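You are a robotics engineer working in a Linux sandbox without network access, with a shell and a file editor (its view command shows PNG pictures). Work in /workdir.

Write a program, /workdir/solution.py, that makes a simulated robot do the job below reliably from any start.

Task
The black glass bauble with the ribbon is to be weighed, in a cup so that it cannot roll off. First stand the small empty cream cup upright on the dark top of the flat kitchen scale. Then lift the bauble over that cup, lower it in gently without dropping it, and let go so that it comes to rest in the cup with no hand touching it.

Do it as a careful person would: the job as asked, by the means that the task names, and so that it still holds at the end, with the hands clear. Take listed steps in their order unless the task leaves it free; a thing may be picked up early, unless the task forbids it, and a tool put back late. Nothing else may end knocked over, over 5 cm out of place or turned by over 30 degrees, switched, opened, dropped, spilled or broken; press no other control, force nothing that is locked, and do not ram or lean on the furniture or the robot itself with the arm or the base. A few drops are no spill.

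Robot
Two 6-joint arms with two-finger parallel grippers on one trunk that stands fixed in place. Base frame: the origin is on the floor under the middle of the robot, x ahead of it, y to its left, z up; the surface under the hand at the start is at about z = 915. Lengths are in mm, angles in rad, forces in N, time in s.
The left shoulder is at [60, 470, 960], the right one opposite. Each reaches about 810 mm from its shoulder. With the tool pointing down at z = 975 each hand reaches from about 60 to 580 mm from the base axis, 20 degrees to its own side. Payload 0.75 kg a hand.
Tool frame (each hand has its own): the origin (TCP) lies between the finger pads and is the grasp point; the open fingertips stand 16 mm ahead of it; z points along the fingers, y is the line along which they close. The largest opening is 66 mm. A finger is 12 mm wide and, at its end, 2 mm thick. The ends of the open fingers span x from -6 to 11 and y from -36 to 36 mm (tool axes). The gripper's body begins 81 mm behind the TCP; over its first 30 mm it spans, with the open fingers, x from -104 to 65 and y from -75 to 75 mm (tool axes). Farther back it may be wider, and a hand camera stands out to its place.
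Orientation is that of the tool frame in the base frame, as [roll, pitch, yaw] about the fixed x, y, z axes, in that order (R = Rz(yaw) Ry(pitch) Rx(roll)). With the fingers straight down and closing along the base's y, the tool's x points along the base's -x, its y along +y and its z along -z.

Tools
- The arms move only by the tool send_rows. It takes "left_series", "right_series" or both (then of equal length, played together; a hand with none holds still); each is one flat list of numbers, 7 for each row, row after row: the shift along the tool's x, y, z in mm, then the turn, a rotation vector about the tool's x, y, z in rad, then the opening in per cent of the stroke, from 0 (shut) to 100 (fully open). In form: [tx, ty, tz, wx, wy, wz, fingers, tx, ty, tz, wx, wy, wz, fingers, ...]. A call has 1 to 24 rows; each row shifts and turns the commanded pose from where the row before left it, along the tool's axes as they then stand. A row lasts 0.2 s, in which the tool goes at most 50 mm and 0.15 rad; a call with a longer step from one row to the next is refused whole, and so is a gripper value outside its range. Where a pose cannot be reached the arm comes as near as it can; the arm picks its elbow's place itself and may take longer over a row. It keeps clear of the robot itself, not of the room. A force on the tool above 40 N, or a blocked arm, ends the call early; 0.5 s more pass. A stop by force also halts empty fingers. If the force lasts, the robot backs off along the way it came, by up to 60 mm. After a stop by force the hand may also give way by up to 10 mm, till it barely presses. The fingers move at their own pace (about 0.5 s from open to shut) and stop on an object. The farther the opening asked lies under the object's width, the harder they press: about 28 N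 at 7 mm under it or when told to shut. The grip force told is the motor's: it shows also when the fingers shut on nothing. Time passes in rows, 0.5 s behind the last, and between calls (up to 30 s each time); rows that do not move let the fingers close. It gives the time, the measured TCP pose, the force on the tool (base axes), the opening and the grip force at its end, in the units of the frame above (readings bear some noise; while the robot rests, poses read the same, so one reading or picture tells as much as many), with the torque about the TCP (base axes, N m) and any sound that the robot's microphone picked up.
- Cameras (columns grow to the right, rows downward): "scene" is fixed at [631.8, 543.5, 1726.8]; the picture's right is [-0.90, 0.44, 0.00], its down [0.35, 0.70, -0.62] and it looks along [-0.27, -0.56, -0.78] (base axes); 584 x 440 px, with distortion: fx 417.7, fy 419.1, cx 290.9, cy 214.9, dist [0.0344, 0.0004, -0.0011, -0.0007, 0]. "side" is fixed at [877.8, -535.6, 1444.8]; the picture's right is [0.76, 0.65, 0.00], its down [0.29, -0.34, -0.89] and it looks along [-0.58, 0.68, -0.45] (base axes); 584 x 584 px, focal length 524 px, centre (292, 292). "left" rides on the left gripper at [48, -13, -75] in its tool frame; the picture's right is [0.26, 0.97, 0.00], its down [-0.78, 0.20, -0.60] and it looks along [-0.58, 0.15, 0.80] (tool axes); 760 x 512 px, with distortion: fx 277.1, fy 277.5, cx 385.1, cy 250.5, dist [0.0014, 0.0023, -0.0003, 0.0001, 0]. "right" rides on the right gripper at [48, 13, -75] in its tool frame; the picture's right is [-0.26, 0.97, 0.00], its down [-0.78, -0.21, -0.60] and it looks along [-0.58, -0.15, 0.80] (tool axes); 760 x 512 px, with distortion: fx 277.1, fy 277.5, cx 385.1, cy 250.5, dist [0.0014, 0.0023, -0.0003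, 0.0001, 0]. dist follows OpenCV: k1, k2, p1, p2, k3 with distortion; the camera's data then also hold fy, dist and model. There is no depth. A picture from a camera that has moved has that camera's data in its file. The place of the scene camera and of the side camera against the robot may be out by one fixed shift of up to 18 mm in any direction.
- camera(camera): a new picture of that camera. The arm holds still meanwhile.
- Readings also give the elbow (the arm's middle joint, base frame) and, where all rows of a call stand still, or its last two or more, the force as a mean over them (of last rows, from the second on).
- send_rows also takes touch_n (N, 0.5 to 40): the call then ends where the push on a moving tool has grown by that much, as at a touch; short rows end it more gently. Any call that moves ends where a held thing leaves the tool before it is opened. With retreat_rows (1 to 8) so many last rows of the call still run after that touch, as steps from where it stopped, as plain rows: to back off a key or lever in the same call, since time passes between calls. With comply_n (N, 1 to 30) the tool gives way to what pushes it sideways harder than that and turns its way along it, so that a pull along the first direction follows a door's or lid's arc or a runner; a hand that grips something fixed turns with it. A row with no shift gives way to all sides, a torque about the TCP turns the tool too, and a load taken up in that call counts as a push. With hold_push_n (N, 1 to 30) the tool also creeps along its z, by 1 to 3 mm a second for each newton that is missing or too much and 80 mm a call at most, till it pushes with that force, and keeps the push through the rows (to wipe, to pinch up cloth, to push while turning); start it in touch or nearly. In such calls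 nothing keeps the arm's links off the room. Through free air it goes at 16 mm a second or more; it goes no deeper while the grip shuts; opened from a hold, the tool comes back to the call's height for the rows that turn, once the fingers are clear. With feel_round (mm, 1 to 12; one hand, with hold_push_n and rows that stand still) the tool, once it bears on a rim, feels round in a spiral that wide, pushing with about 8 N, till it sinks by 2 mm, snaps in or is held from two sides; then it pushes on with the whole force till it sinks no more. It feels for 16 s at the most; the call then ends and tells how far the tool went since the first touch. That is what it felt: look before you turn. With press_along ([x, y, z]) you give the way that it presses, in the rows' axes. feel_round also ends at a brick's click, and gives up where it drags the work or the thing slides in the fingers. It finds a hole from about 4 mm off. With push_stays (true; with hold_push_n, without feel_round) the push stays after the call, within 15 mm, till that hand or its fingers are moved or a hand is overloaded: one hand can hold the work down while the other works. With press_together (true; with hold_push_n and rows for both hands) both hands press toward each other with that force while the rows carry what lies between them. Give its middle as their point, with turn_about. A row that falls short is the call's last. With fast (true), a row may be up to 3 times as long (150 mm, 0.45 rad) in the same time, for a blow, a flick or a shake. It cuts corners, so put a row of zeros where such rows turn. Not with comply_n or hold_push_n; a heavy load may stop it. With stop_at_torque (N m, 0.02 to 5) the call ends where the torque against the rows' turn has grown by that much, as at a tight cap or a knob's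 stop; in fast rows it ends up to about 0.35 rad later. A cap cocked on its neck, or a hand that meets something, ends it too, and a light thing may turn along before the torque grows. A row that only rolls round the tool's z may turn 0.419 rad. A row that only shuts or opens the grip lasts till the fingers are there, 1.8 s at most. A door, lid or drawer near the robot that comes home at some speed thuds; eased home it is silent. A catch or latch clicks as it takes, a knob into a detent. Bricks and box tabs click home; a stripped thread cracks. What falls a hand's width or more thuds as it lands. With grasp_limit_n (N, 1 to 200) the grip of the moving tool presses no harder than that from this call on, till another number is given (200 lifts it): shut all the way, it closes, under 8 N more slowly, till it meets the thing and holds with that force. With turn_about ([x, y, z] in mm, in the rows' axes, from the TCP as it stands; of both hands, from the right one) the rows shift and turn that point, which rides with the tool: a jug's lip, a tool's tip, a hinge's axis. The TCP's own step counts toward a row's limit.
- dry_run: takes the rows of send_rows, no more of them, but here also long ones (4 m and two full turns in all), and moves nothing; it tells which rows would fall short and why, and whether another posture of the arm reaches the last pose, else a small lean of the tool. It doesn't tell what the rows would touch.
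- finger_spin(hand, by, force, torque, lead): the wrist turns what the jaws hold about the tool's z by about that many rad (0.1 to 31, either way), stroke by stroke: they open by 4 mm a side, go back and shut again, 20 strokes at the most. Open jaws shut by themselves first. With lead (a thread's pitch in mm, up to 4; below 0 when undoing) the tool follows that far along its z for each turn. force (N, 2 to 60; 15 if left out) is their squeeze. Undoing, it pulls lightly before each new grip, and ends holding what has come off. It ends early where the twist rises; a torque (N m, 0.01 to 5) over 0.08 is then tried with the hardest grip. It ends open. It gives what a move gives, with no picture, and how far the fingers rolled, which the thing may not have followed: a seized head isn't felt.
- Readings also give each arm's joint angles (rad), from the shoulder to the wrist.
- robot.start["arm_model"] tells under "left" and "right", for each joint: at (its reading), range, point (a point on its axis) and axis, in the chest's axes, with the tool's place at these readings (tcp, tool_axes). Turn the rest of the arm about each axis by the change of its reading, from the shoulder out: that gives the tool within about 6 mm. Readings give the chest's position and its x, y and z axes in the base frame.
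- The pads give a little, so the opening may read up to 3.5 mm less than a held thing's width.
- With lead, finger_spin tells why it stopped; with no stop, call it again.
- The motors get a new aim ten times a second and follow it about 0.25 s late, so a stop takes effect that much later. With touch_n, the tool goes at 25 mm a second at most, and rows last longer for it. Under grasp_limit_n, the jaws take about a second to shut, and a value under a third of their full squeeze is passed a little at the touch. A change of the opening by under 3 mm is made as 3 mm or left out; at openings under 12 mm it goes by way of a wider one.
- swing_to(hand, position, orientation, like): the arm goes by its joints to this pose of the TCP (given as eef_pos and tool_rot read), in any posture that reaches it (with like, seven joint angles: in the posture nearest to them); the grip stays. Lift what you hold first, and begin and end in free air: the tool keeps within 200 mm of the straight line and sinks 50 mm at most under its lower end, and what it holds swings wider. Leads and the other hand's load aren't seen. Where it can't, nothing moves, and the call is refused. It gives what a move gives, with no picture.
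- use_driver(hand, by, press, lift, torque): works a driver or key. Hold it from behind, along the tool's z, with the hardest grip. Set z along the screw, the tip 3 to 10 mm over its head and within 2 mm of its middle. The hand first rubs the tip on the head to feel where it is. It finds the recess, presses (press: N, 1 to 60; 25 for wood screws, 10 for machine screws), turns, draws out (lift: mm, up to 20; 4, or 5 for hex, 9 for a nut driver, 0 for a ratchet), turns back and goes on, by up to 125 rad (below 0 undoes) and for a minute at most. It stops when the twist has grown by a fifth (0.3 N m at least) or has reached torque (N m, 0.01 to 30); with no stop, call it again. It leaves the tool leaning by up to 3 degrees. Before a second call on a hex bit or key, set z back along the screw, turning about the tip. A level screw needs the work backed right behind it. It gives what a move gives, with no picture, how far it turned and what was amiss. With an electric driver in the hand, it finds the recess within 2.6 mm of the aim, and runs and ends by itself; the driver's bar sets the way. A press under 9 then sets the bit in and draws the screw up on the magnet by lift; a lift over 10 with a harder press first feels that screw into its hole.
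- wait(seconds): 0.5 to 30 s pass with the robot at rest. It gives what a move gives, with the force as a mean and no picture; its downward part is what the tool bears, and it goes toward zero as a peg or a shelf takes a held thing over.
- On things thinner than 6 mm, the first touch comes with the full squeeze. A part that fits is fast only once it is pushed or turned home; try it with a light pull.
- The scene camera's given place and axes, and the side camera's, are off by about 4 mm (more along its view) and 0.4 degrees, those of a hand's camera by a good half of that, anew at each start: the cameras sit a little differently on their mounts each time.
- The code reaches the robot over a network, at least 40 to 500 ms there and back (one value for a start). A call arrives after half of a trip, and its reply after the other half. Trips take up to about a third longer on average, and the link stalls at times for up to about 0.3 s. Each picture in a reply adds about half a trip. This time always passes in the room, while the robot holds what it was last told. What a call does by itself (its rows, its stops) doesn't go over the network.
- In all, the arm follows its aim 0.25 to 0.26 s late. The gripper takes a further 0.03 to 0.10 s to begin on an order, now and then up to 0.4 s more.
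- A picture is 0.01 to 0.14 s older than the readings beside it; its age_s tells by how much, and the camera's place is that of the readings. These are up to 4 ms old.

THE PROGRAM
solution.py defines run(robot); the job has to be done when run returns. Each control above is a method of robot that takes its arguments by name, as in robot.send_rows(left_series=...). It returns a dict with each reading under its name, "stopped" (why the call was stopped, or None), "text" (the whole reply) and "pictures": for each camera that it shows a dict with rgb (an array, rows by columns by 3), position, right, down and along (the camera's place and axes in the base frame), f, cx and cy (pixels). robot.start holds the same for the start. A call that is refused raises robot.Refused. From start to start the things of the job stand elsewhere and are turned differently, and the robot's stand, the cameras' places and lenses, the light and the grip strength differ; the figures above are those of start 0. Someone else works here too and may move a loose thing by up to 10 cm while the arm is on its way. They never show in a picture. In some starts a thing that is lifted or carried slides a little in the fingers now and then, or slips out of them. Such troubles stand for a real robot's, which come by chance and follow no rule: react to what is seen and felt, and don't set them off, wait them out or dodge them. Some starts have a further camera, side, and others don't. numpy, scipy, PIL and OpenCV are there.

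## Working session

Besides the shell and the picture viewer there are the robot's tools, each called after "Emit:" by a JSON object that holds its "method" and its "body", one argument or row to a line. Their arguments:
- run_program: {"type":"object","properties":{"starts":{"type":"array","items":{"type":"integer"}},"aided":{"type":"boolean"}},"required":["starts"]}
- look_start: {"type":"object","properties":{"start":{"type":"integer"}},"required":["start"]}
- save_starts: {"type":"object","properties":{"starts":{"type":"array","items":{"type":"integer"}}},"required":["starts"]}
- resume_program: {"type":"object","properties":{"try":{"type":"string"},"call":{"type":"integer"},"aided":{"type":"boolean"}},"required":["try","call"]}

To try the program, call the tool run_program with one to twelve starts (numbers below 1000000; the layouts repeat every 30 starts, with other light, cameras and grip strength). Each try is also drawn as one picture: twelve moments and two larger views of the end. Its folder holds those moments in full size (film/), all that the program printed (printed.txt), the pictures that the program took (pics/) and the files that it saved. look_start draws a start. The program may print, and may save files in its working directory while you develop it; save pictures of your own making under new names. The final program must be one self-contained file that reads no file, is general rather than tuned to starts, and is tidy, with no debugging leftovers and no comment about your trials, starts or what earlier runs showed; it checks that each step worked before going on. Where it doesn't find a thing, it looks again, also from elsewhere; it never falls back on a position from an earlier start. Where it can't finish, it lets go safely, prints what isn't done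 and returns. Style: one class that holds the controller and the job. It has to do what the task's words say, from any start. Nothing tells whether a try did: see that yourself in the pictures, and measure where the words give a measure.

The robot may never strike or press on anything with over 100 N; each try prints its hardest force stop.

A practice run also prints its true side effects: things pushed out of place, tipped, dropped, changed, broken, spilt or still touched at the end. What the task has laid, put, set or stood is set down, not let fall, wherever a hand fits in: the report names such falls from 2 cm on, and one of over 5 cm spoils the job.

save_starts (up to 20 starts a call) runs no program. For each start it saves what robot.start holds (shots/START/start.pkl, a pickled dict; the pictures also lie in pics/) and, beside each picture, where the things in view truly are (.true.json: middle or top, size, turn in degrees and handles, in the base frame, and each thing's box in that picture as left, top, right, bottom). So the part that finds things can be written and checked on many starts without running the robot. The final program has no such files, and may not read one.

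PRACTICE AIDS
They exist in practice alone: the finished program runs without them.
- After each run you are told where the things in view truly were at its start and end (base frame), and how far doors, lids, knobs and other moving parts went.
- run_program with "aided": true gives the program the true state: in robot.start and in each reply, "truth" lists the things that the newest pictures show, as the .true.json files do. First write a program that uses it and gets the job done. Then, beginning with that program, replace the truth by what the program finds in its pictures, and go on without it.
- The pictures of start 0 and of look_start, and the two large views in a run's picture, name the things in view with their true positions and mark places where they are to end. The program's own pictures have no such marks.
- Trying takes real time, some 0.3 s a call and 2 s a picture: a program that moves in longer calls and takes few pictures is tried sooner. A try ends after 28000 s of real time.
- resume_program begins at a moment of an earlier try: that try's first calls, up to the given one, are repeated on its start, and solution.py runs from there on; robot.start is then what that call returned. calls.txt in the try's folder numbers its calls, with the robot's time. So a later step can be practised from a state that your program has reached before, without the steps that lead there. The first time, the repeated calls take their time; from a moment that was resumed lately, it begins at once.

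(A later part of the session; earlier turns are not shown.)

```bash
cd /workdir; cat part_job.py
```

```text
SHOULDER = np.array([60.0, 470.0, 960.0])
LINKS = UPPER_ARM, FOREARM, HAND_LENGTH = np.array([306.0, 300.0, 200.0])
EASY_SPAN, LONGEST_SPAN, FOLDED = 548.0, 582.0, 40.0
# The joints are: base, shoulder, elbow, wrist, roll. Friction keeps them at least this far from their aim.
LAG_BACKWARD, LAG_FORWARD = np.array([[0, 18, 5, 2, 2], [0, 2, 0, 0, 2]]) / 1000
LAG_BLOCKED = -0.055
CARRY_HEIGHT, TRAVEL_HEIGHT = COUNTER + 48, COUNTER + 260
FULL_OPENING, PARTING = 66.0, 28.0
PAN_MIDDLE = [[0, -18]]
HAND_SPHERES = np.array([[5, 30, -10, 18], [5, -30, -10, 18], [5, 45, -50, 25], [5, -45, -50, 25],
                         [30, 45, -100, 36], [30, -45, -100, 36], [-30, 45, -100, 36], [-30, -45, -100, 36],
                         [-75, 0, -100, 40], [45, 0, -75, 22], [0, 0, -160, 55]], float)


def outward(hand, point):
    """The level direction from a hand's shoulder to a point, and the distance."""
    x, y = point[:2] - hand.shoulder[:2]
    distance = np.hypot(x, y)
    return np.array([x, y, 0]) / distance, distance


def tool_axes(hand, pose):
    """A pose is (x, y, z, tilt, roll): the tool leans away from its shoulder, in the plane of the arm."""
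    way, _ = outward(hand, pose)
    tilt, roll = pose[3:]
    under, side = -np.cos(tilt) * way - np.sin(tilt) * UP, np.array([-way[1], way[0], 0])
    return np.array([np.cos(roll) * under + np.sin(roll) * side, np.cos(roll) * side - np.sin(roll) * under,
                     np.sin(tilt) * way - np.cos(tilt) * UP]).T


def pose_of(hand, position, axes):
    way, _ = outward(hand, position)
    side = np.cross(UP, way)
    return np.r_[position, np.arctan2(way @ axes[:, 2], -axes[2, 2]), np.arctan2(*(side @ axes)[:2])]


def wrist_of(hand, pose):
    """How far the wrist lies out from the shoulder and above it."""
    return (outward(hand, pose)[1] - HAND_LENGTH * np.sin(pose[3]),
            pose[2] + HAND_LENGTH * np.cos(pose[3]) - hand.shoulder[2])


def joints_of(hand, pose):
    way, _ = outward(hand, pose)
    out, rise = wrist_of(hand, pose)
    bend = np.arccos(np.clip((out ** 2 + rise ** 2 - UPPER_ARM ** 2 - FOREARM ** 2) / (2 * UPPER_ARM * FOREARM), -1, 1))
    lean = np.arctan2(out, rise) - np.arctan2(FOREARM * np.sin(bend), UPPER_ARM + FOREARM * np.cos(bend))
    return np.array([np.arctan2(way[1], way[0]), lean, bend, np.pi - pose[3] - lean - bend, pose[4]])


def arm_points(hand, joints):
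    """The elbow, the wrist and the TCP."""
    slopes = np.cumsum(joints[1:4])[:, None]
    way = np.array([np.cos(joints[0]), np.sin(joints[0]), 0])
    return hand.shoulder + np.cumsum(LINKS[:, None] * (np.sin(slopes) * way + np.cos(slopes) * UP), 0)


def pose_at(hand, joints):
    return np.r_[arm_points(hand, joints)[2], np.pi - joints[1:4].sum(), joints[4]]


def frame_at(hand, joints):
    pose = pose_at(hand, joints)
    return pose[:3], tool_axes(hand, pose)


def moved(hand, pose, back=0.0, up=0.0):
    """This pose or place drawn back toward the shoulder and raised."""
    return np.r_[pose[:3] - back * outward(hand, pose)[0] + up * UP, pose[3:]]


def swung(hand, pose, up):
    """This pose raised by the shoulder alone."""
    return pose_at(hand, joints_of(hand, pose) - [0, up / outward(hand, pose)[1], 0, 0, 0])


def overreach(hand, pose, span):
    """How far a pose lies beyond the arm's reach; below zero, how far too near the shoulder."""
    out, rise = wrist_of(hand, pose)
    return out - min(max(out, FOLDED), np.sqrt(max(span ** 2 - rise ** 2, FOLDED ** 2)))


def in_reach(hand, pose, span=LONGEST_SPAN):
    return moved(hand, pose, back=overreach(hand, pose, span))


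def arm_spheres(hand, pose):
    """The hand and the arm at a pose, as rows of centre and radius."""
    elbow, wrist, tcp = arm_points(hand, joints_of(hand, pose))
    links = np.r_[np.linspace(wrist, elbow, 7), np.linspace(elbow, hand.shoulder, 7)]
    return np.r_[np.c_[tcp + HAND_SPHERES[:, :3] @ tool_axes(hand, pose).T, HAND_SPHERES[:, 3]],
                 np.c_[links, np.full(len(links), 40)]]


def thing_spheres(thing, foot):
    return np.c_[foot[:3] + thing.spheres[:, :1] * UP, thing.spheres[:, 1]]


def room_between(spheres, others):
    distances = np.linalg.norm(spheres[:, None, :3] - others[:, :3], axis=-1)
    return np.min(distances - spheres[:, 3:] - others[:, 3])


def upward(tilt):
    """The upward direction in the frame of a tool with this tilt."""
    return -np.array([np.sin(tilt), 0, np.cos(tilt)])


def hold_for(thing, tilt, side):
    """A hold is the thing's foot and axis in the tool's frame: here when taken with this tilt, on this side."""
    return np.r_[thing.grip_point * [1, -side, 1] - thing.grip_height * upward(tilt), upward(tilt)]


def ball_hold(hold, tilt):
    """The hold of an upright bauble with the same ball, for a tool with this tilt."""
    return np.r_[hold[:3] + BALL_RADIUS * (hold[3:] - upward(tilt)), upward(tilt)]


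def pose_for(hand, hold, foot):
    """The pose, as the arm reads it, at which a thing that is held so stands upright at this foot."""
    anchor, axis = hand.twist @ hold[:3], hand.twist @ hold[3:]
    pose = np.r_[foot[:3], np.arccos(-axis[2]), np.arctan2(axis[1], -axis[0])]
    for _ in range(3):
        pose[:3] = foot[:3] - hand.shift - tool_axes(hand, pose) @ anchor
    return pose


def strain(hand, hold, foot):
    """How far the arm must stretch beyond what is easy to have a thing at this foot; infinite where it cannot."""
    beyond = overreach(hand, pose_for(hand, hold, foot), EASY_SPAN)
    return beyond + 5 * max(beyond - 15, 0) if 0 <= beyond < LONGEST_SPAN - EASY_SPAN else np.inf


def make_thing(name, **traits):
    """A thing's place is its foot and its axis; for the scale, its middle and the way to its display."""
    return SimpleNamespace(name=name, place=None, missed_at=[], failed_holds=[], **traits)


class Setback(Exception):
    """A step did not work out."""


class Weighing:
    """Drives both arms by sight, and stands the cup on the scale and the bauble in the cup."""

    def __init__(self, robot):
        self.robot = robot
        self.readings = robot.start
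        self.scale = make_thing("scale", likeness=scale_likeness, chance=2.8, typical=4.5)
        self.cup = make_thing(
            "cup", likeness=cup_likeness, chance=3.5, typical=5.5, edges=cup_edges, sharp=0.33,
            spheres=np.array([[22, 42], [46, 44]]), sides=(1, -1),
            tilt_costs={25: 0, 30: 5, 35: 10, 40: 15, 45: 20, 50: 25, 58: 200, 66: 400},
            grip_point=np.array([5, CUP_RADIUS - CUP_WALL / 2 - 1, 2]), grip_height=CUP_HEIGHT - 8,
            opening=44, widths=(3, 13), squeeze=200)
        self.bauble = make_thing(
            "bauble", likeness=bauble_likeness, chance=2.5, typical=4.0, edges=bauble_edges, sharp=0.5,
            spheres=np.array([[22, 24], [60, 20], [100, 26], [135, 20], [165, 20]]),
            tilt_costs={66: 0, 70: 4}, sides=(0,), grip_point=np.array([5, 0, 6]), grip_height=58,
            opening=FULL_OPENING, widths=(10, 24), squeeze=15)
        self.hands = [self.make_hand("left", 1), self.make_hand("right", -1)]
        self.views = {}
        self.fixed_cameras = {}
        self.counter_map = None

    # The arms

    def make_hand(self, name, side):
        hand = SimpleNamespace(name=name, side=side, shoulder=SHOULDER * [1, side, 1], shift=np.zeros(3),
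                               twist=np.eye(3), hold=None, adrift=True)
        hand.command = position, axes = self.read(hand)
        hand.opening = self.width(hand)
        view = make_view(self.robot.start["pictures"][name])
        hand.lens, hand.lens_axes = (view.pos - position) @ axes, axes.T @ view.axes
        hand.true_lens = hand.lens + lens_error(view, position, axes, hand.opening)
        return hand

    def read(self, hand):
        return (np.array(self.readings[hand.name + "_eef_pos"], float),
                Rotation.from_euler("xyz", self.readings[hand.name + "_tool_rot"]).as_matrix())

    def width(self, hand):
        return self.readings[hand.name + "_grip_width"]

    def pose(self, hand):
        return pose_of(hand, *self.read(hand))

    def joints(self, hand):
        return joints_of(hand, self.pose(hand))

    def aim(self, hand):
        return joints_of(hand, pose_of(hand, *hand.command))

    def lag(self, hand):
        return self.joints(hand) - self.aim(hand)

    def send(self, hand, aims, openings, **options):
        """Command these joint angles and openings, one to a row. Tells whether the arm took all rows."""
        for first in range(0, len(aims), 24):
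            rows, command, lag = [], hand.command, self.lag(hand)
            for aim, opening in list(zip(aims, openings))[first:first + 24]:
                (position, axes), command = command, frame_at(hand, aim)
                rows += [*(command[0] - position) @ axes, *Rotation.from_matrix(axes.T @ command[1]).as_rotvec(),
                         np.clip(100 * opening / FULL_OPENING, 0, 100)]
            self.readings = self.call("send_rows", **{hand.name + "_series": list(map(float, rows))}, **options)
            hand.command, hand.opening = command, opening
            if self.readings["stopped"] or any("out of reach" in key for key in self.readings):
                hand.command, hand.adrift = frame_at(hand, self.joints(hand) - lag * [0, 1, 0, 0, 0]), True
                if self.readings["stopped"]:
                    raise Setback(f"the {hand.name} arm was stopped: {self.readings['stopped']}")
                return False
        return True

    def call(self, control, **arguments):
        try:
            return getattr(self.robot, control)(**arguments)
        except self.robot.Refused as refusal:
            raise Setback(f"{control} was refused: {refusal}") from refusal

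    def renew_command(self, hand):
        """Rows only tell steps from the last command: in free air, give one that is known outright."""
        if hand.adrift:
            position, axes = frame_at(hand, self.joints(hand))
            self.readings = self.call(
                "swing_to", hand=hand.name, position=position.tolist(), like=self.readings[hand.name + "_joint angles"],
                orientation=Rotation.from_matrix(axes).as_euler("xyz").tolist())
            hand.command, hand.adrift = (position, axes), False

    def glide(self, hand, stations, pace):
        """Move the aim through these joint angles: by about `pace` mm a row, and slowly past a straight wrist."""
        for _ in range(4):
            aims = [self.aim(hand)]
            for station in stations:
                while (rest := station - aims[-1]).any():
                    way = 100 * (pose_at(hand, aims[-1] + rest / 100) - pose_at(hand, aims[-1]))
                    steps = max(np.linalg.norm(way[:3]) / pace, (abs(rest[0]) + np.abs(way[3:]).sum()) / 0.12,
                                abs(rest[3]) / max(0.3 * abs(aims[-1][3]), 0.008))
                    aims.append(station if steps <= 1 else aims[-1] + rest / np.ceil(steps))
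            if self.send(hand, aims[1:], [hand.opening] * len(aims)):
                return
            stations = stations[np.linalg.norm(stations - self.aim(hand), axis=1).argmin():]
        raise Setback(f"the {hand.name} arm cannot get there")

    def drive(self, hand, *stations, pace=25.0):
        """Go through these poses in straight lines, rather too high than too low."""
        poses = [self.pose(hand)]
        for station in stations:
            poses += list(np.linspace(poses[-1], station, int(np.linalg.norm(station - poses[-1]) / pace) + 2)[1:])
        lag = np.array([0, np.clip(self.lag(hand)[1], LAG_BACKWARD[1], 0.07), 0, 0, 0])
        self.glide(hand, [joints_of(hand, in_reach(hand, pose)) - lag for pose in poses[1:]], 1.3 * pace)

    def reach(self, hand, pose, tolerance=2.0, pace=15.0):
        """Bring the reading to a pose nearby, joint by joint against their friction."""
        goal = joints_of(hand, in_reach(hand, pose))
        radius = outward(hand, pose)[1]
        levers = np.array([radius, radius, 400, HAND_LENGTH, 150])
        stuck = np.zeros(5, bool)
        for _ in range(7):
            joints, lag = self.joints(hand), self.lag(hand)
            miss = goal - joints
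            off = np.abs(miss) * levers > tolerance
            if not off.any():
                break
            lag = np.where(miss < 0, np.maximum(lag, LAG_BACKWARD), np.minimum(lag, LAG_FORWARD))
            aim = goal - lag + stuck * np.sign(miss) * 2 / levers
            self.glide(hand, [np.where(off, aim, self.aim(hand))], pace)
            stuck = off & ((self.joints(hand) - joints) * np.sign(miss) < 0.3 * np.abs(miss))
            if self.lag(hand)[1] < LAG_BLOCKED:
                raise Setback(f"something is in the way of the {hand.name} hand")

    def lift(self, hand, height):
        """Swing up from the shoulder by at least this much, and never back down."""
        due, radius = self.pose(hand)[2] + height, outward(hand, self.pose(hand))[1]
        for _ in range(20):
            rest, slack = due - self.pose(hand)[2], max(LAG_BACKWARD[1] - self.lag(hand)[1], 0)
            if rest < 1:
                return
            self.glide(hand, [self.aim(hand) - [0, slack + max(rest, 6) / radius, 0, 0, 0]], 8)
        raise Setback(f"the {hand.name} hand does not come up")

    def lower(self, hand, depth):
        """Swing down from the shoulder till something bears the hand. Tells how far beyond this depth that was."""
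        due, radius = self.pose(hand)[2] - depth, outward(hand, self.pose(hand))[1]
        free = LAG_BLOCKED + 7 / radius
        while (height := self.pose(hand)[2]) > due - 30 and self.lag(hand)[1] > free - 7 / radius:
            step, slack = np.clip(height - due - 8, 4, 15), max(self.lag(hand)[1] - LAG_FORWARD[1], 0)
            self.glide(hand, [self.aim(hand) + [0, slack + step / radius, 0, 0, 0]], 5)
            if height - self.pose(hand)[2] > 0.7 * step:
                free = self.lag(hand)[1]
        self.glide(hand, [self.aim(hand) + [0, min(self.lag(hand)[1] - free, 0), 0, 0, 0]], 5)
        return due - height

    def travel(self, hand, pose):
        """Take an empty hand to a pose, over the top of everything on the counter."""
        start = self.pose(hand)
        if np.linalg.norm((pose - start)[:3]) > 30:
            overhead = [in_reach(hand, np.r_[p[:2], max(p[2], TRAVEL_HEIGHT), p[3:]], EASY_SPAN) for p in (start, pose)]
            if hand.adrift:
                self.drive(hand, overhead.pop(0))
                self.renew_command(hand)
            self.drive(hand, *overhead, pose, pace=33)

    def park(self, hand):
        self.travel(hand, np.r_[hand.shoulder[:2] + [250, 0], TRAVEL_HEIGHT, 0.4, 0])

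    def set_fingers(self, hand, opening, steps=1, **options):
        if abs(opening - hand.opening) > 1:
            openings = np.r_[np.linspace(hand.opening, opening, steps + 1)[1:], opening, opening]
            self.send(hand, [self.aim(hand)] * len(openings), openings, **options)

    # The cameras
< truncated lines 313-438 >
..., place = self.weigh_up(thing, guess)
                        if evidence > best:
                            best, found = evidence, place
            if best > 1.2:
                break
        if found is not None:
            thing.place = found
        return found is not None

    def find_again(self, thing):
        """Find a thing where it was or near there, in the views at hand. Views from afar only tell of a clear move."""
        if thing.place is None:
            return False
        evidence, place = self.weigh_up(thing, thing.place)
        if evidence > 0.6:
            if self.close_views(thing) or np.linalg.norm(place - thing.place) > 8:
                thing.place = place
            return True
        return self.search(thing, thing.place, 140)

    def follow(self, thing):
        """Keep the place of a thing that an arm may hide, unless the views clearly show it elsewhere."""
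        evidence, _ = self.weigh_up(thing, thing.place)
        if evidence < 0.6:
            self.search(thing, thing.place, 140, evidence + 0.8)

    def close_views(self, thing):
        return [view for view in self.views.values()
                if in_view(view, thing.place) and np.linalg.norm(view.pos - thing.place[:3]) < 330]

    def find(self, thing):
        """Find a thing anywhere on the counter, if need be with the hands' cameras from several places."""
        if self.find_again(thing) or self.search(thing, np.zeros(2), np.inf):
            return
        for hand in self.hands:
            self.park(hand)
        self.look_around()
        for hand in self.hands:
            for spot in ([300, 400], [300, 250], [230, 150], [300, 550]):
                self.travel(hand, np.r_[spot[0], hand.side * spot[1], TRAVEL_HEIGHT, 0.3, 0])
                self.look(hand)
                if self.search(thing, np.zeros(2), np.inf):
                    return
            self.park(hand)
        raise Setback(f"the {thing.name} is nowhere to be seen")

    def watch(self, thing, view, play=16):
        """Correct the place of a thing that stands close before a camera. Tells whether it is still there."""
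        start = self.grounded(thing.place)
        place, score = refine(thing.edges, view, start, [150, 150, 50])
        there = score > thing.sharp and np.linalg.norm(place - start) < play
        if there:
            thing.place = place
        return there

    def holds(self, thing, hand):
        return hand.opening == 0 and thing.widths[0] < self.width(hand) < thing.widths[1]

    def watch_held(self, thing, hand, view):
        """Check that the hand has the thing, and follow it if it has slid in the fingers."""
        if not self.holds(thing, hand):
            raise Setback(f"the {thing.name} is not in the hand")
        held = np.r_[view.tcp + view.tool @ hand.hold[:3], view.tool @ hand.hold[3:]]
        place, score = refine(thing.edges, view, held, [60, 60, 60])
        if score > max(thing.sharp, thing.edges(view, held[None])[0] + 0.15):
            hand.hold[:3] = (place[:3] - view.tcp) @ view.tool

    def cup_is_on_scale(self):
        return apart(self.cup.place, self.pan_middle()) < 33

    def cup_is_filled(self):
        """Whether a view from close by shows the cup upright in its place, with the bauble in its mouth."""
        if self.bauble.place is not None and apart(self.bauble.place, self.cup.place) > 50:
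            if self.weigh_up(self.bauble, self.bauble.place)[0] > 0.6:
                return False
        for view in self.close_views(self.cup):
            place, score = refine(cup_edges, view, self.cup.place, [100, 100, 100])
            if score > self.cup.sharp and mouth_contrast(view, place) > 0.24:
                return True
        return False

    # Planning

    def pan_middle(self):
        return on_scale(self.scale.place[None], PAN_MIDDLE)[0, 0]

    def goal_for(self, thing, hand):
        """Where the thing's foot is to come to rest."""
        if thing is self.bauble:
            return moved(hand, self.cup.place[:3], back=-4, up=CUP_FLOOR)
        middle, pull = self.pan_middle(), np.zeros(3)
        for way, distance in (outward(each, middle) for each in self.hands):
            pull -= way * np.clip(distance - 670, 0, 22) * (distance < 730)
        return middle + unit(pull) * min(np.linalg.norm(pull), 22)

    def hold_in_cup(self, hand, hold):
        """The bauble's hold for going into the cup, with the fingers as steep as the arm's reach allows."""
        goal = self.goal_for(self.bauble, hand)
        return min((ball_hold(hold, tilt) for tilt in np.radians(np.arange(52, 64, 2))),
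                   key=lambda each: strain(hand, each, goal))

    def choose_hold(self, thing, hand, start, spot):
        """The cost and the hold with which this hand best takes the thing from a start to a spot, or else its goal."""
        other = self.bauble if thing is self.cup else self.cup
        end = self.goal_for(thing, hand) if spot is None else spot
        into_cup = thing is self.bauble and spot is None
        choices = [(np.inf, None)]
        for (tilt, cost), side in product(thing.tilt_costs.items(), thing.sides):
            hold = hold_for(thing, np.radians(tilt), side)
            stations = [(hold, start), (self.hold_in_cup(hand, hold) if into_cup else hold, end)]
            cost += sum(2 * strain(hand, *station) for station in stations)
            if cost < np.inf:
                room = min(room_between(
                    np.r_[arm_spheres(hand, pose_for(hand, each, foot)), thing_spheres(thing, foot)],
                    thing_spheres(other, other.place)) for each, foot in stations[:2 - into_cup])
                cost += 20 * thing.failed_holds.count((hand.name, *hold))
                choices.append((cost + 2 * max(50 - room, 0) + 3 * (side == hand.side), hold))
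        return min(choices, key=lambda choice: choice[0])

    def bare_spots(self):
        """Spots of the counter between the arms on which two views agree that nothing stands."""
        def local(a, b):
            return cv2.blur(a * b, (15, 15))

        scene, *others = (plan_view(view)[0] for view in self.views.values())
        agreement = np.max([local(scene, other) / np.sqrt(local(scene, scene) * local(other, other) + 1e-8)
                            for other in others], 0)
        bare = cv2.blur((agreement > 0.35).astype(np.float32), (45, 45))
        x, y = np.mgrid[330:600:25, -175:176:25].reshape(2, -1)
        spots = np.c_[x, y, np.full(len(x), COUNTER)]
        cells = ((spots[:, :2] - MAP_ORIGIN) / MAP_CELL).astype(int)
        doubt = 1 - bare[cells[:, 0], cells[:, 1]]
        free = self.off_scale(spots) > 60
        return spots[free], doubt[free]

    def plan(self, thing):
        """The hand and hold to take a thing with, and a spot at which to leave it for the other hand, if needed."""
        start = thing.place[:3]
        choices = [(*self.choose_hold(thing, hand, start, None), hand, None) for hand in self.hands]
        if min(choice[0] for choice in choices) > 40:
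            for spot, doubt in zip(*self.bare_spots()):
                for hand, other in (self.hands, self.hands[::-1]):
                    cost = self.choose_hold(thing, other, spot, None)[0]
                    if cost < np.inf and np.linalg.norm(spot - start) > 30:
                        first, hold = self.choose_hold(thing, hand, start, spot)
                        cost += first + 40 + 100 * doubt + np.linalg.norm(spot - start) / 20
                        choices.append((cost, hold, hand, spot))
        cost, hold, hand, spot = min(choices, key=lambda choice: choice[0])
        if cost == np.inf:
            raise Setback(f"the {thing.name} or its goal is out of reach")
        return hand, hold, spot

    # Handling things

    def home_in(self, hand, wanted, check, tolerance):
        """Go to a pose that each look corrects, till the hand is there."""
        for _ in range(4):
            self.reach(hand, wanted(), tolerance / 2)
            check()
            miss = self.pose(hand) - in_reach(hand, wanted())
            if np.linalg.norm(miss[:3]) < tolerance and np.abs(miss[3:]).max() < tolerance / 100:
                break

    def pick(self, thing, hand, hold):
        def before(stand_off):
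            return pose_for(hand, hold + [0, 0, stand_off, 0, 0, 0], thing.place)

        def check():
            if not self.watch(thing, self.look(hand)):
                raise Setback(f"the {thing.name} is not where it was")

        self.travel(hand, before(145))
        self.set_fingers(hand, thing.opening)
        view, expected = self.look(hand), thing.place
        self.views = {hand.name: view}
        there = self.watch(thing, view) or self.find_again(thing) and self.watch(thing, view, 25)
        if not there or apart(thing.place, expected) > 45:
            thing.missed_at.append(expected)
            raise Setback(f"the {thing.name} is not where it was")
        self.home_in(hand, lambda: before(58), check, 7)
        self.home_in(hand, lambda: before(0), lambda: self.watch(thing, self.look(hand)), 4)
        view = self.views[hand.name]
        hand.hold = np.r_[(thing.place[:3] - view.tcp) @ view.tool, UP @ view.tool]
        self.set_fingers(hand, 0, steps=6, grasp_limit_n=thing.squeeze)
        self.watch_held(thing, hand, self.look(hand))
        self.lift(hand, 30)

    def haul(self, thing, hand, hold, end):
        """Carry the held thing's foot to this point: low over the counter, but high over the cup."""
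        view = self.views[hand.name]
        start = view.tcp + view.tool @ hand.hold[:3]
        level = max(start[2], end[2])
        if thing is self.bauble and apart(np.linspace(start, end), self.cup.place).min() < 90:
            level = self.cup.place[2] + CUP_HEIGHT + 30
        feet = np.r_[start[:2], level], np.r_[end[:2], level], end
        self.drive(hand, *(pose_for(hand, hold, foot) for foot in feet), pace=15)

    def carry(self, thing, hand, spot):
        """Take the held thing to a spot, or else to its goal, and lower it till it stands."""
        into_cup = thing is self.bauble and spot is None
        over = 25 + into_cup * (CUP_HEIGHT - CUP_FLOOR)

        def goal():
            return self.goal_for(thing, hand) if spot is None else spot

        def hold():
            return self.hold_in_cup(hand, hand.hold) if into_cup else hand.hold

        def above(height):
            return swung(hand, pose_for(hand, hold(), goal()), height)

        def check():
            self.look_around()
            self.watch_held(thing, hand, self.views[hand.name])
            if spot is None:
                self.follow(self.cup if into_cup else self.scale)
            if into_cup and not self.cup_is_on_scale():
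                raise Setback("the cup has left the scale")

        self.watch_held(thing, hand, self.look(hand))
        before = np.r_[moved(hand, goal(), back=100 + 25 * into_cup)[:2], CARRY_HEIGHT]
        aside = 100 * into_cup * np.cross(UP, outward(hand, before)[0])
        for lookout in sorted((before + aside, before - aside), key=lambda foot: apart(foot, self.pose(hand))):
            self.haul(thing, hand, hold(), lookout)
            check()
            if not into_cup or self.watch(self.cup, self.views[hand.name]) or self.find_again(self.cup):
                break
        else:
            raise Setback("the cup is not to be seen")
        self.lift(hand, goal()[2] + over - CARRY_HEIGHT)
        self.home_in(hand, lambda: above(over), check, 5)
        if not -15 < self.lower(hand, self.pose(hand)[2] - above(0)[2]) < 15:
            self.reach(hand, above(over))
            raise Setback(f"the {thing.name} did not come to stand at the right height")
        thing.place = np.r_[goal(), UP]

    def let_go(self, thing, hand):
        """Open the fingers gently, as far as there is room, and draw them back the way they point."""
        self.set_fingers(hand, max(PARTING, hand.opening), steps=6)
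        if thing is self.cup or apart(self.pose(hand), self.cup.place) > 60:
            self.set_fingers(hand, thing.opening, steps=2)
        self.lift(hand, 5)
        hand.hold, pose = None, self.pose(hand)
        back = np.r_[-tool_axes(hand, pose)[:, 2], 0, 0]
        self.drive(hand, pose + 70 * back, pose + 145 * back - [0, 0, 0, max(pose[3] - 0.65, 0), 0], pace=12)
        self.set_fingers(hand, FULL_OPENING)

    def put_back(self, thing, hand):
        """Set a held thing down where it came from, or else where it is."""
        try:
            self.carry(thing, hand, thing.place[:3])
        except Setback:
            if self.holds(thing, hand):
                self.lower(hand, self.pose(hand)[2] - pose_for(hand, hand.hold, thing.place)[2])

    def move(self, thing):
        """Bring a thing to its goal, or to a spot on the way. If that fails twice, put it back."""
        hand, hold, spot = self.plan(thing)
        for other in self.hands:
            if other is not hand:
                self.park(other)
        try:
            self.pick(thing, hand, hold)
            try:
                self.carry(thing, hand, spot)
            except Setback as setback:
                print(f"Setback: {setback}.")
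                self.carry(thing, hand, spot)
        except Setback:
            thing.failed_holds.append((hand.name, *hold))
            if self.holds(thing, hand):
                self.put_back(thing, hand)
            raise
        finally:
            self.let_go(thing, hand)

    def next_thing(self):
        """The thing that is to be moved next, or None once the job is done."""
        if self.cup.place is not None and self.cup_is_on_scale() and self.cup_is_filled():
            return None
        if self.cup.place is None or not (self.find_again(self.cup) and self.cup_is_on_scale()):
            self.find(self.scale)
            self.find(self.cup)
        if self.cup_is_on_scale() or self.bauble.place is None:
            self.find(self.bauble)
        return self.bauble if self.cup_is_on_scale() else self.cup

    def run(self):
        self.calibrate()
        left_to_do = "the cup is not on the scale, and the bauble is not in the cup"
        for _ in range(10):
            try:
                thing = self.next_thing()
                if thing is None:
                    left_to_do = None
                    break
                if thing is self.bauble:
                    left_to_do = "the bauble is not in the cup"
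                self.move(thing)
            except Setback as setback:
                print(f"Setback: {setback}.")
            self.look_around()
        for hand in self.hands:
            try:
                self.park(hand)
            except Setback as setback:
                print(f"The {hand.name} arm is not parked: {setback}.")
        print(f"Not done: {left_to_do}." if left_to_do else "Done: the bauble rests in the cup on the scale.")


def run(robot):
    Weighing(robot).run()
```

```bash
cd /workdir; sed -n 285,420p part_job.py
```

```text
        free = LAG_BLOCKED + 7 / radius
        while (height := self.pose(hand)[2]) > due - 30 and self.lag(hand)[1] > free - 7 / radius:
            step, slack = np.clip(height - due - 8, 4, 15), max(self.lag(hand)[1] - LAG_FORWARD[1], 0)
            self.glide(hand, [self.aim(hand) + [0, slack + step / radius, 0, 0, 0]], 5)
            if height - self.pose(hand)[2] > 0.7 * step:
                free = self.lag(hand)[1]
        self.glide(hand, [self.aim(hand) + [0, min(self.lag(hand)[1] - free, 0), 0, 0, 0]], 5)
        return due - height

    def travel(self, hand, pose):
        """Take an empty hand to a pose, over the top of everything on the counter."""
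        start = self.pose(hand)
        if np.linalg.norm((pose - start)[:3]) > 30:
            overhead = [in_reach(hand, np.r_[p[:2], max(p[2], TRAVEL_HEIGHT), p[3:]], EASY_SPAN) for p in (start, pose)]
            if hand.adrift:
                self.drive(hand, overhead.pop(0))
                self.renew_command(hand)
            self.drive(hand, *overhead, pose, pace=33)

    def park(self, hand):
        self.travel(hand, np.r_[hand.shoulder[:2] + [250, 0], TRAVEL_HEIGHT, 0.4, 0])

    def set_fingers(self, hand, opening, steps=1, **options):
        if abs(opening - hand.opening) > 1:
            openings = np.r_[np.linspace(hand.opening, opening, steps + 1)[1:], opening, opening]
            self.send(hand, [self.aim(hand)] * len(openings), openings, **options)

    # The cameras

    def fixed_view(self, name, picture):
        view = make_view(picture)
        view.pos, view.axes = self.fixed_cameras.get(name, (view.pos, view.axes))
        return view

    def hand_view(self, hand, picture):
        """A hand's view. Where the counter's grain places it, it also tells where the hand truly is."""
        view = make_view(picture)
        axes = view.axes @ hand.lens_axes.T
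        position = view.pos - axes @ hand.lens

        def mount(twist):
            view.tcp, view.tool = position + hand.shift, axes @ twist
            view.pos, view.axes = view.tcp + view.tool @ hand.true_lens, view.tool @ hand.lens_axes

        mount(hand.twist)
        hide_fingers(view, view.tcp, view.tool, self.width(hand))
        view.placed = False
        for guess in ([0, 0, 0], [0, 0.07, 0], [0, -0.07, 0], [0.07, 0, 0], [-0.07, 0, 0]):
            mount(hand.twist @ Rotation.from_rotvec(guess).as_matrix())
            if register(view, self.counter_map):
                tool = view.axes @ hand.lens_axes.T
                hand.twist, hand.shift = axes.T @ tool, view.pos - tool @ hand.true_lens - position
                view.placed = True
                break
        mount(hand.twist)
        return view

    def look(self, hand):
        self.views[hand.name] = self.hand_view(hand, self.robot.camera(camera=hand.name)["pictures"][hand.name])
        return self.views[hand.name]

    def look_around(self):
        """Take new views with all cameras."""
        self.views = {name: self.fixed_view(name, self.robot.camera(camera=name)["pictures"][name])
                      for name in self.fixed_cameras}
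        for hand in self.hands:
            self.look(hand)

    def map_counter(self):
        """Map the counter's grain from the scene camera, and place the other cameras on that map."""
        pictures = self.robot.start["pictures"]
        self.views = {"scene": self.fixed_view("scene", pictures["scene"])}
        self.counter_map, _ = plan_view(self.views["scene"])
        if "side" in pictures:
            view = self.fixed_view("side", pictures["side"])
            if register(view, self.counter_map):
                self.views["side"] = view
                self.counter_map = extend_map(self.counter_map, view)
        self.fixed_cameras = {name: (view.pos, view.axes) for name, view in self.views.items()}
        for hand in self.hands:
            view = self.hand_view(hand, pictures[hand.name])
            if view.placed:
                self.views[hand.name] = view
                self.counter_map = extend_map(self.counter_map, view)

    def calibrate(self):
        """Shift and size the map so that it agrees with where the arms read their hands to be."""
        self.map_counter()
        placed = [hand for hand in self.hands if hand.name in self.views]
        if placed:
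            read = np.array([self.read(hand)[0] for hand in placed])
            mapped = read + [hand.shift for hand in placed]
            true_foot, foot = (np.r_[points[:, :2].mean(0), COUNTER] for points in (read, mapped))
            size = np.clip(np.linalg.norm(mapped - foot) / np.linalg.norm(read - true_foot), 0.97, 1.03)
            self.fixed_cameras = {name: (true_foot + (position - foot) / size, axes)
                                  for name, (position, axes) in self.fixed_cameras.items()}
            for hand in self.hands:
                hand.shift = np.zeros(3)
            self.map_counter()

    # Finding things

    def off_scale(self, points):
        """How far these points lie outside the scale's outline, seen from above."""
        ahead = unit(self.scale.place[3:])
        local = (points[..., :3] - self.scale.place[:3]) @ np.c_[np.cross(ahead, UP), ahead]
        return np.max(np.abs(local) - SCALE_HALF, -1)

    def grounded(self, places):
        """These places at the height of what they stand on."""
        places = places.copy()
        places[..., 2] = COUNTER + SCALE_HEIGHT * (self.off_scale(places) < 0)
        return places

    def trial_places(self, thing, middle, radius):
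        step = 10 if thing is self.scale else 4
        low, high = np.maximum(middle[:2] - radius, [220, -650]), np.minimum(middle[:2] + radius, [820, 650])
        x, y = np.meshgrid(*(np.arange(a, b + 1, step) for a, b in zip(low, high)))
        feet = np.c_[x.ravel(), y.ravel(), np.full(x.size, COUNTER)]
        if thing is self.scale:
            return np.concatenate([np.c_[feet, np.tile([np.cos(a), np.sin(a), 0], (len(feet), 1))]
                                   for a in np.radians(np.arange(0, 180, 10))])
        return self.grounded(np.c_[feet, np.tile(UP, (len(feet), 1))])

    def fit(self, thing, view, place):
        """The best place for a thing near a guess, and how much it looks like it: 0 by chance, 1 as a rule."""
        turn = 0.045 * np.abs(np.cross(place[3:], UP))
        place, score = climb(lambda places: thing.likeness(view, places), place,
                             np.r_[3, 3, 0, turn * (turn == turn.max())])
        return np.r_[place[:3], unit(place[3:])], (score - thing.chance) / (thing.typical - thing.chance)

    def weigh_up(self, thing, guess):
        """The evidence of all views for a thing near this guess, and its place in the most telling one."""
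        fits = [(*self.fit(thing, view, guess), zoom(view, guess[:3]))
                for view in self.views.values() if in_view(view, guess)]
        place = max(fits, key=lambda fit: fit[1] * fit[2], default=[guess])[0]
```

```bash
cd /workdir; for s in 86 87 88 89 90 91; do echo == $s; grep -E " plan |raised|Setback|!!|lower|Done|Not done" runs/018_start$s/trace.txt | cut -c1-220 | head -24; done
```

```text
== 86
  0 plan cup right hold [ 57.99 -36.7   25.59  -0.91  -0.    -0.41] tilt 66 spot None
 45 lower 21.1 late -1.8 cup [ 598. -167.  943.   18.] bauble [459. 158. 915.   0.] z 1012.3 lag 6
 58 plan bauble right hold [59.5   0.   25.84 -0.94 -0.   -0.34] tilt 70 spot None
112 lower 84.5 late 5.9 cup [ 601. -153.  933.    0.] bauble [ 602. -149. 1022.   10.] z 1011.2 lag 5
Done: the bauble rests in the cup on the scale.
== 87
  0 plan cup right hold [ 54.19 -36.7   32.74  -0.85  -0.    -0.53] tilt 58 spot None
Setback: the cup is not where it was.
 20 plan cup right hold [54.19 36.7  32.74 -0.85 -0.   -0.53] tilt 58 spot None
 56 lower 22.4 late -7.4 cup [560. -80. 935.  14.] bauble [403.  50. 915.   0.] z 1001.9 lag 2
 68 plan bauble right hold [57.99  0.   29.59 -0.91 -0.   -0.41] tilt 66 spot None
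114 lower 86.3 late 2.4 cup [548. -84. 933.   0.] bauble [ 549.  -81. 1023.    7.] z 1000.5 lag 2
Done: the bauble rests in the cup on the scale.
== 88
  0 plan cup right hold [ 57.99 -36.7   25.59  -0.91  -0.    -0.41] tilt 66 spot None
   !! 22 stopped in row 1 (right hand): the force on the tool passed its limit at 47 N (the readings are from after the stop); the commanded pose is now the measured one []
Setback: the right arm was stopped: stopped in row 1 (right hand): the force on the tool passed its limit at 47 N (the readings are from after the stop); the commanded pose is now the measured one.
 30 plan cup right hold [57.99 36.7  25.59 -0.91 -0.   -0.41] tilt 66 spot None
Setback: something is in the way of the right hand.
 55 plan cup right hold [ 57.99 -36.7   25.59  -0.91  -0.    -0.41] tilt 66 spot None
Setback: something is in the way of the right hand.
 88 plan cup right hold [57.99 36.7  25.59 -0.91 -0.   -0.41] tilt 66 spot None
Setback: something is in the way of the right hand.
117 plan cup right hold [ 57.99 -36.7   25.59  -0.91  -0.    -0.41] tilt 66 spot None
168 lower 26.1 late -2.1 cup [ 610. -135.  948.   16.] bauble [551. 178. 915.   0.] z 1001.6 lag 6
181 plan bauble left hold [57.99  0.   29.59 -0.91 -0.   -0.41] tilt 66 spot [480. 125. 915.]
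218 lower 24.2 late 2.3 cup [ 614. -118.  933.    0.] bauble [463. 124. 941.   3.] z 987.9 lag 4
229 plan bauble right hold [57.99  0.   29.59 -0.91 -0.   -0.41] tilt 66 spot None
286 lower 83.5 late 5.3 cup [ 614. -118.  933.    0.] bauble [ 619. -116. 1024.    8.] z 999.4 lag -2
Done: the bauble rests in the cup on the scale.
== 89
  0 plan cup right hold [ 57.99 -36.7   25.59  -0.91  -0.    -0.41] tilt 66 spot [430. -75. 915.]
 47 lower 24.3 late -2.8 cup [436. -62. 929.  21.] bauble [457. 381. 915.   0.] z 979.6 lag 5
 59 plan cup left hold [57.99 36.7  25.59 -0.91 -0.   -0.41] tilt 66 spot None
Setback: something is in the way of the left hand.
 92 plan cup left hold [ 57.99 -36.7   25.59  -0.91  -0.    -0.41] tilt 66 spot None
Setback: something is in the way of the left hand.
125 plan cup left hold [57.99 36.7  25.59 -0.91 -0.   -0.41] tilt 66 spot None
Setback: something is in the way of the left hand.
156 plan cup left hold [ 57.99 -36.7   25.59  -0.91  -0.    -0.41] tilt 66 spot None
200 lower 23.8 late -2.3 cup [608. 127. 945.  15.] bauble [457. 381. 915.   0.] z 1010.1 lag -0
213 plan bauble left hold [57.99  0.   29.59 -0.91 -0.   -0.41] tilt 66 spot None
252 lower 86.8 late 3.3 cup [617. 131. 933.   0.] bauble [ 621.  132. 1023.    6.] z 1005.5 lag -1
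Done: the bauble rests in the cup on the scale.
== 90
  0 plan cup right hold [ 57.99 -36.7   25.59  -0.91  -0.    -0.41] tilt 66 spot [480. -75. 915.]
 60 lower 21.8 late 14.4 cup [485. -68. 934.  59.] bauble [625. 314. 915.   0.] z 961.4 lag 5
Setback: the cup is nowhere to be seen.
Setback: the cup is nowhere to be seen.
Setback: the cup is nowhere to be seen.
Setback: the cup is nowhere to be seen.
Setback: the cup is nowhere to be seen.
Setback: the cup is nowhere to be seen.
Setback: the cup is nowhere to be seen.
Setback: the cup is nowhere to be seen.
Setback: the cup is nowhere to be seen.
Not done: the cup is not on the scale, and the bauble is not in the cup.
== 91
  0 plan cup right hold [ 54.19 -36.7   32.74  -0.85  -0.    -0.53] tilt 58 spot None
 41 lower 25.1 late -1.7 cup [ 548. -148.  948.   15.] bauble [367.  44. 915.   0.] z 1001.2 lag 9
 53 plan bauble right hold [57.99  0.   29.59 -0.91 -0.   -0.41] tilt 66 spot None
 92 lower 83.7 late 3.7 cup [ 547. -138.  933.    0.] bauble [ 549. -134. 1020.    7.] z 1004.4 lag 2
Done: the bauble rests in the cup on the scale.
```

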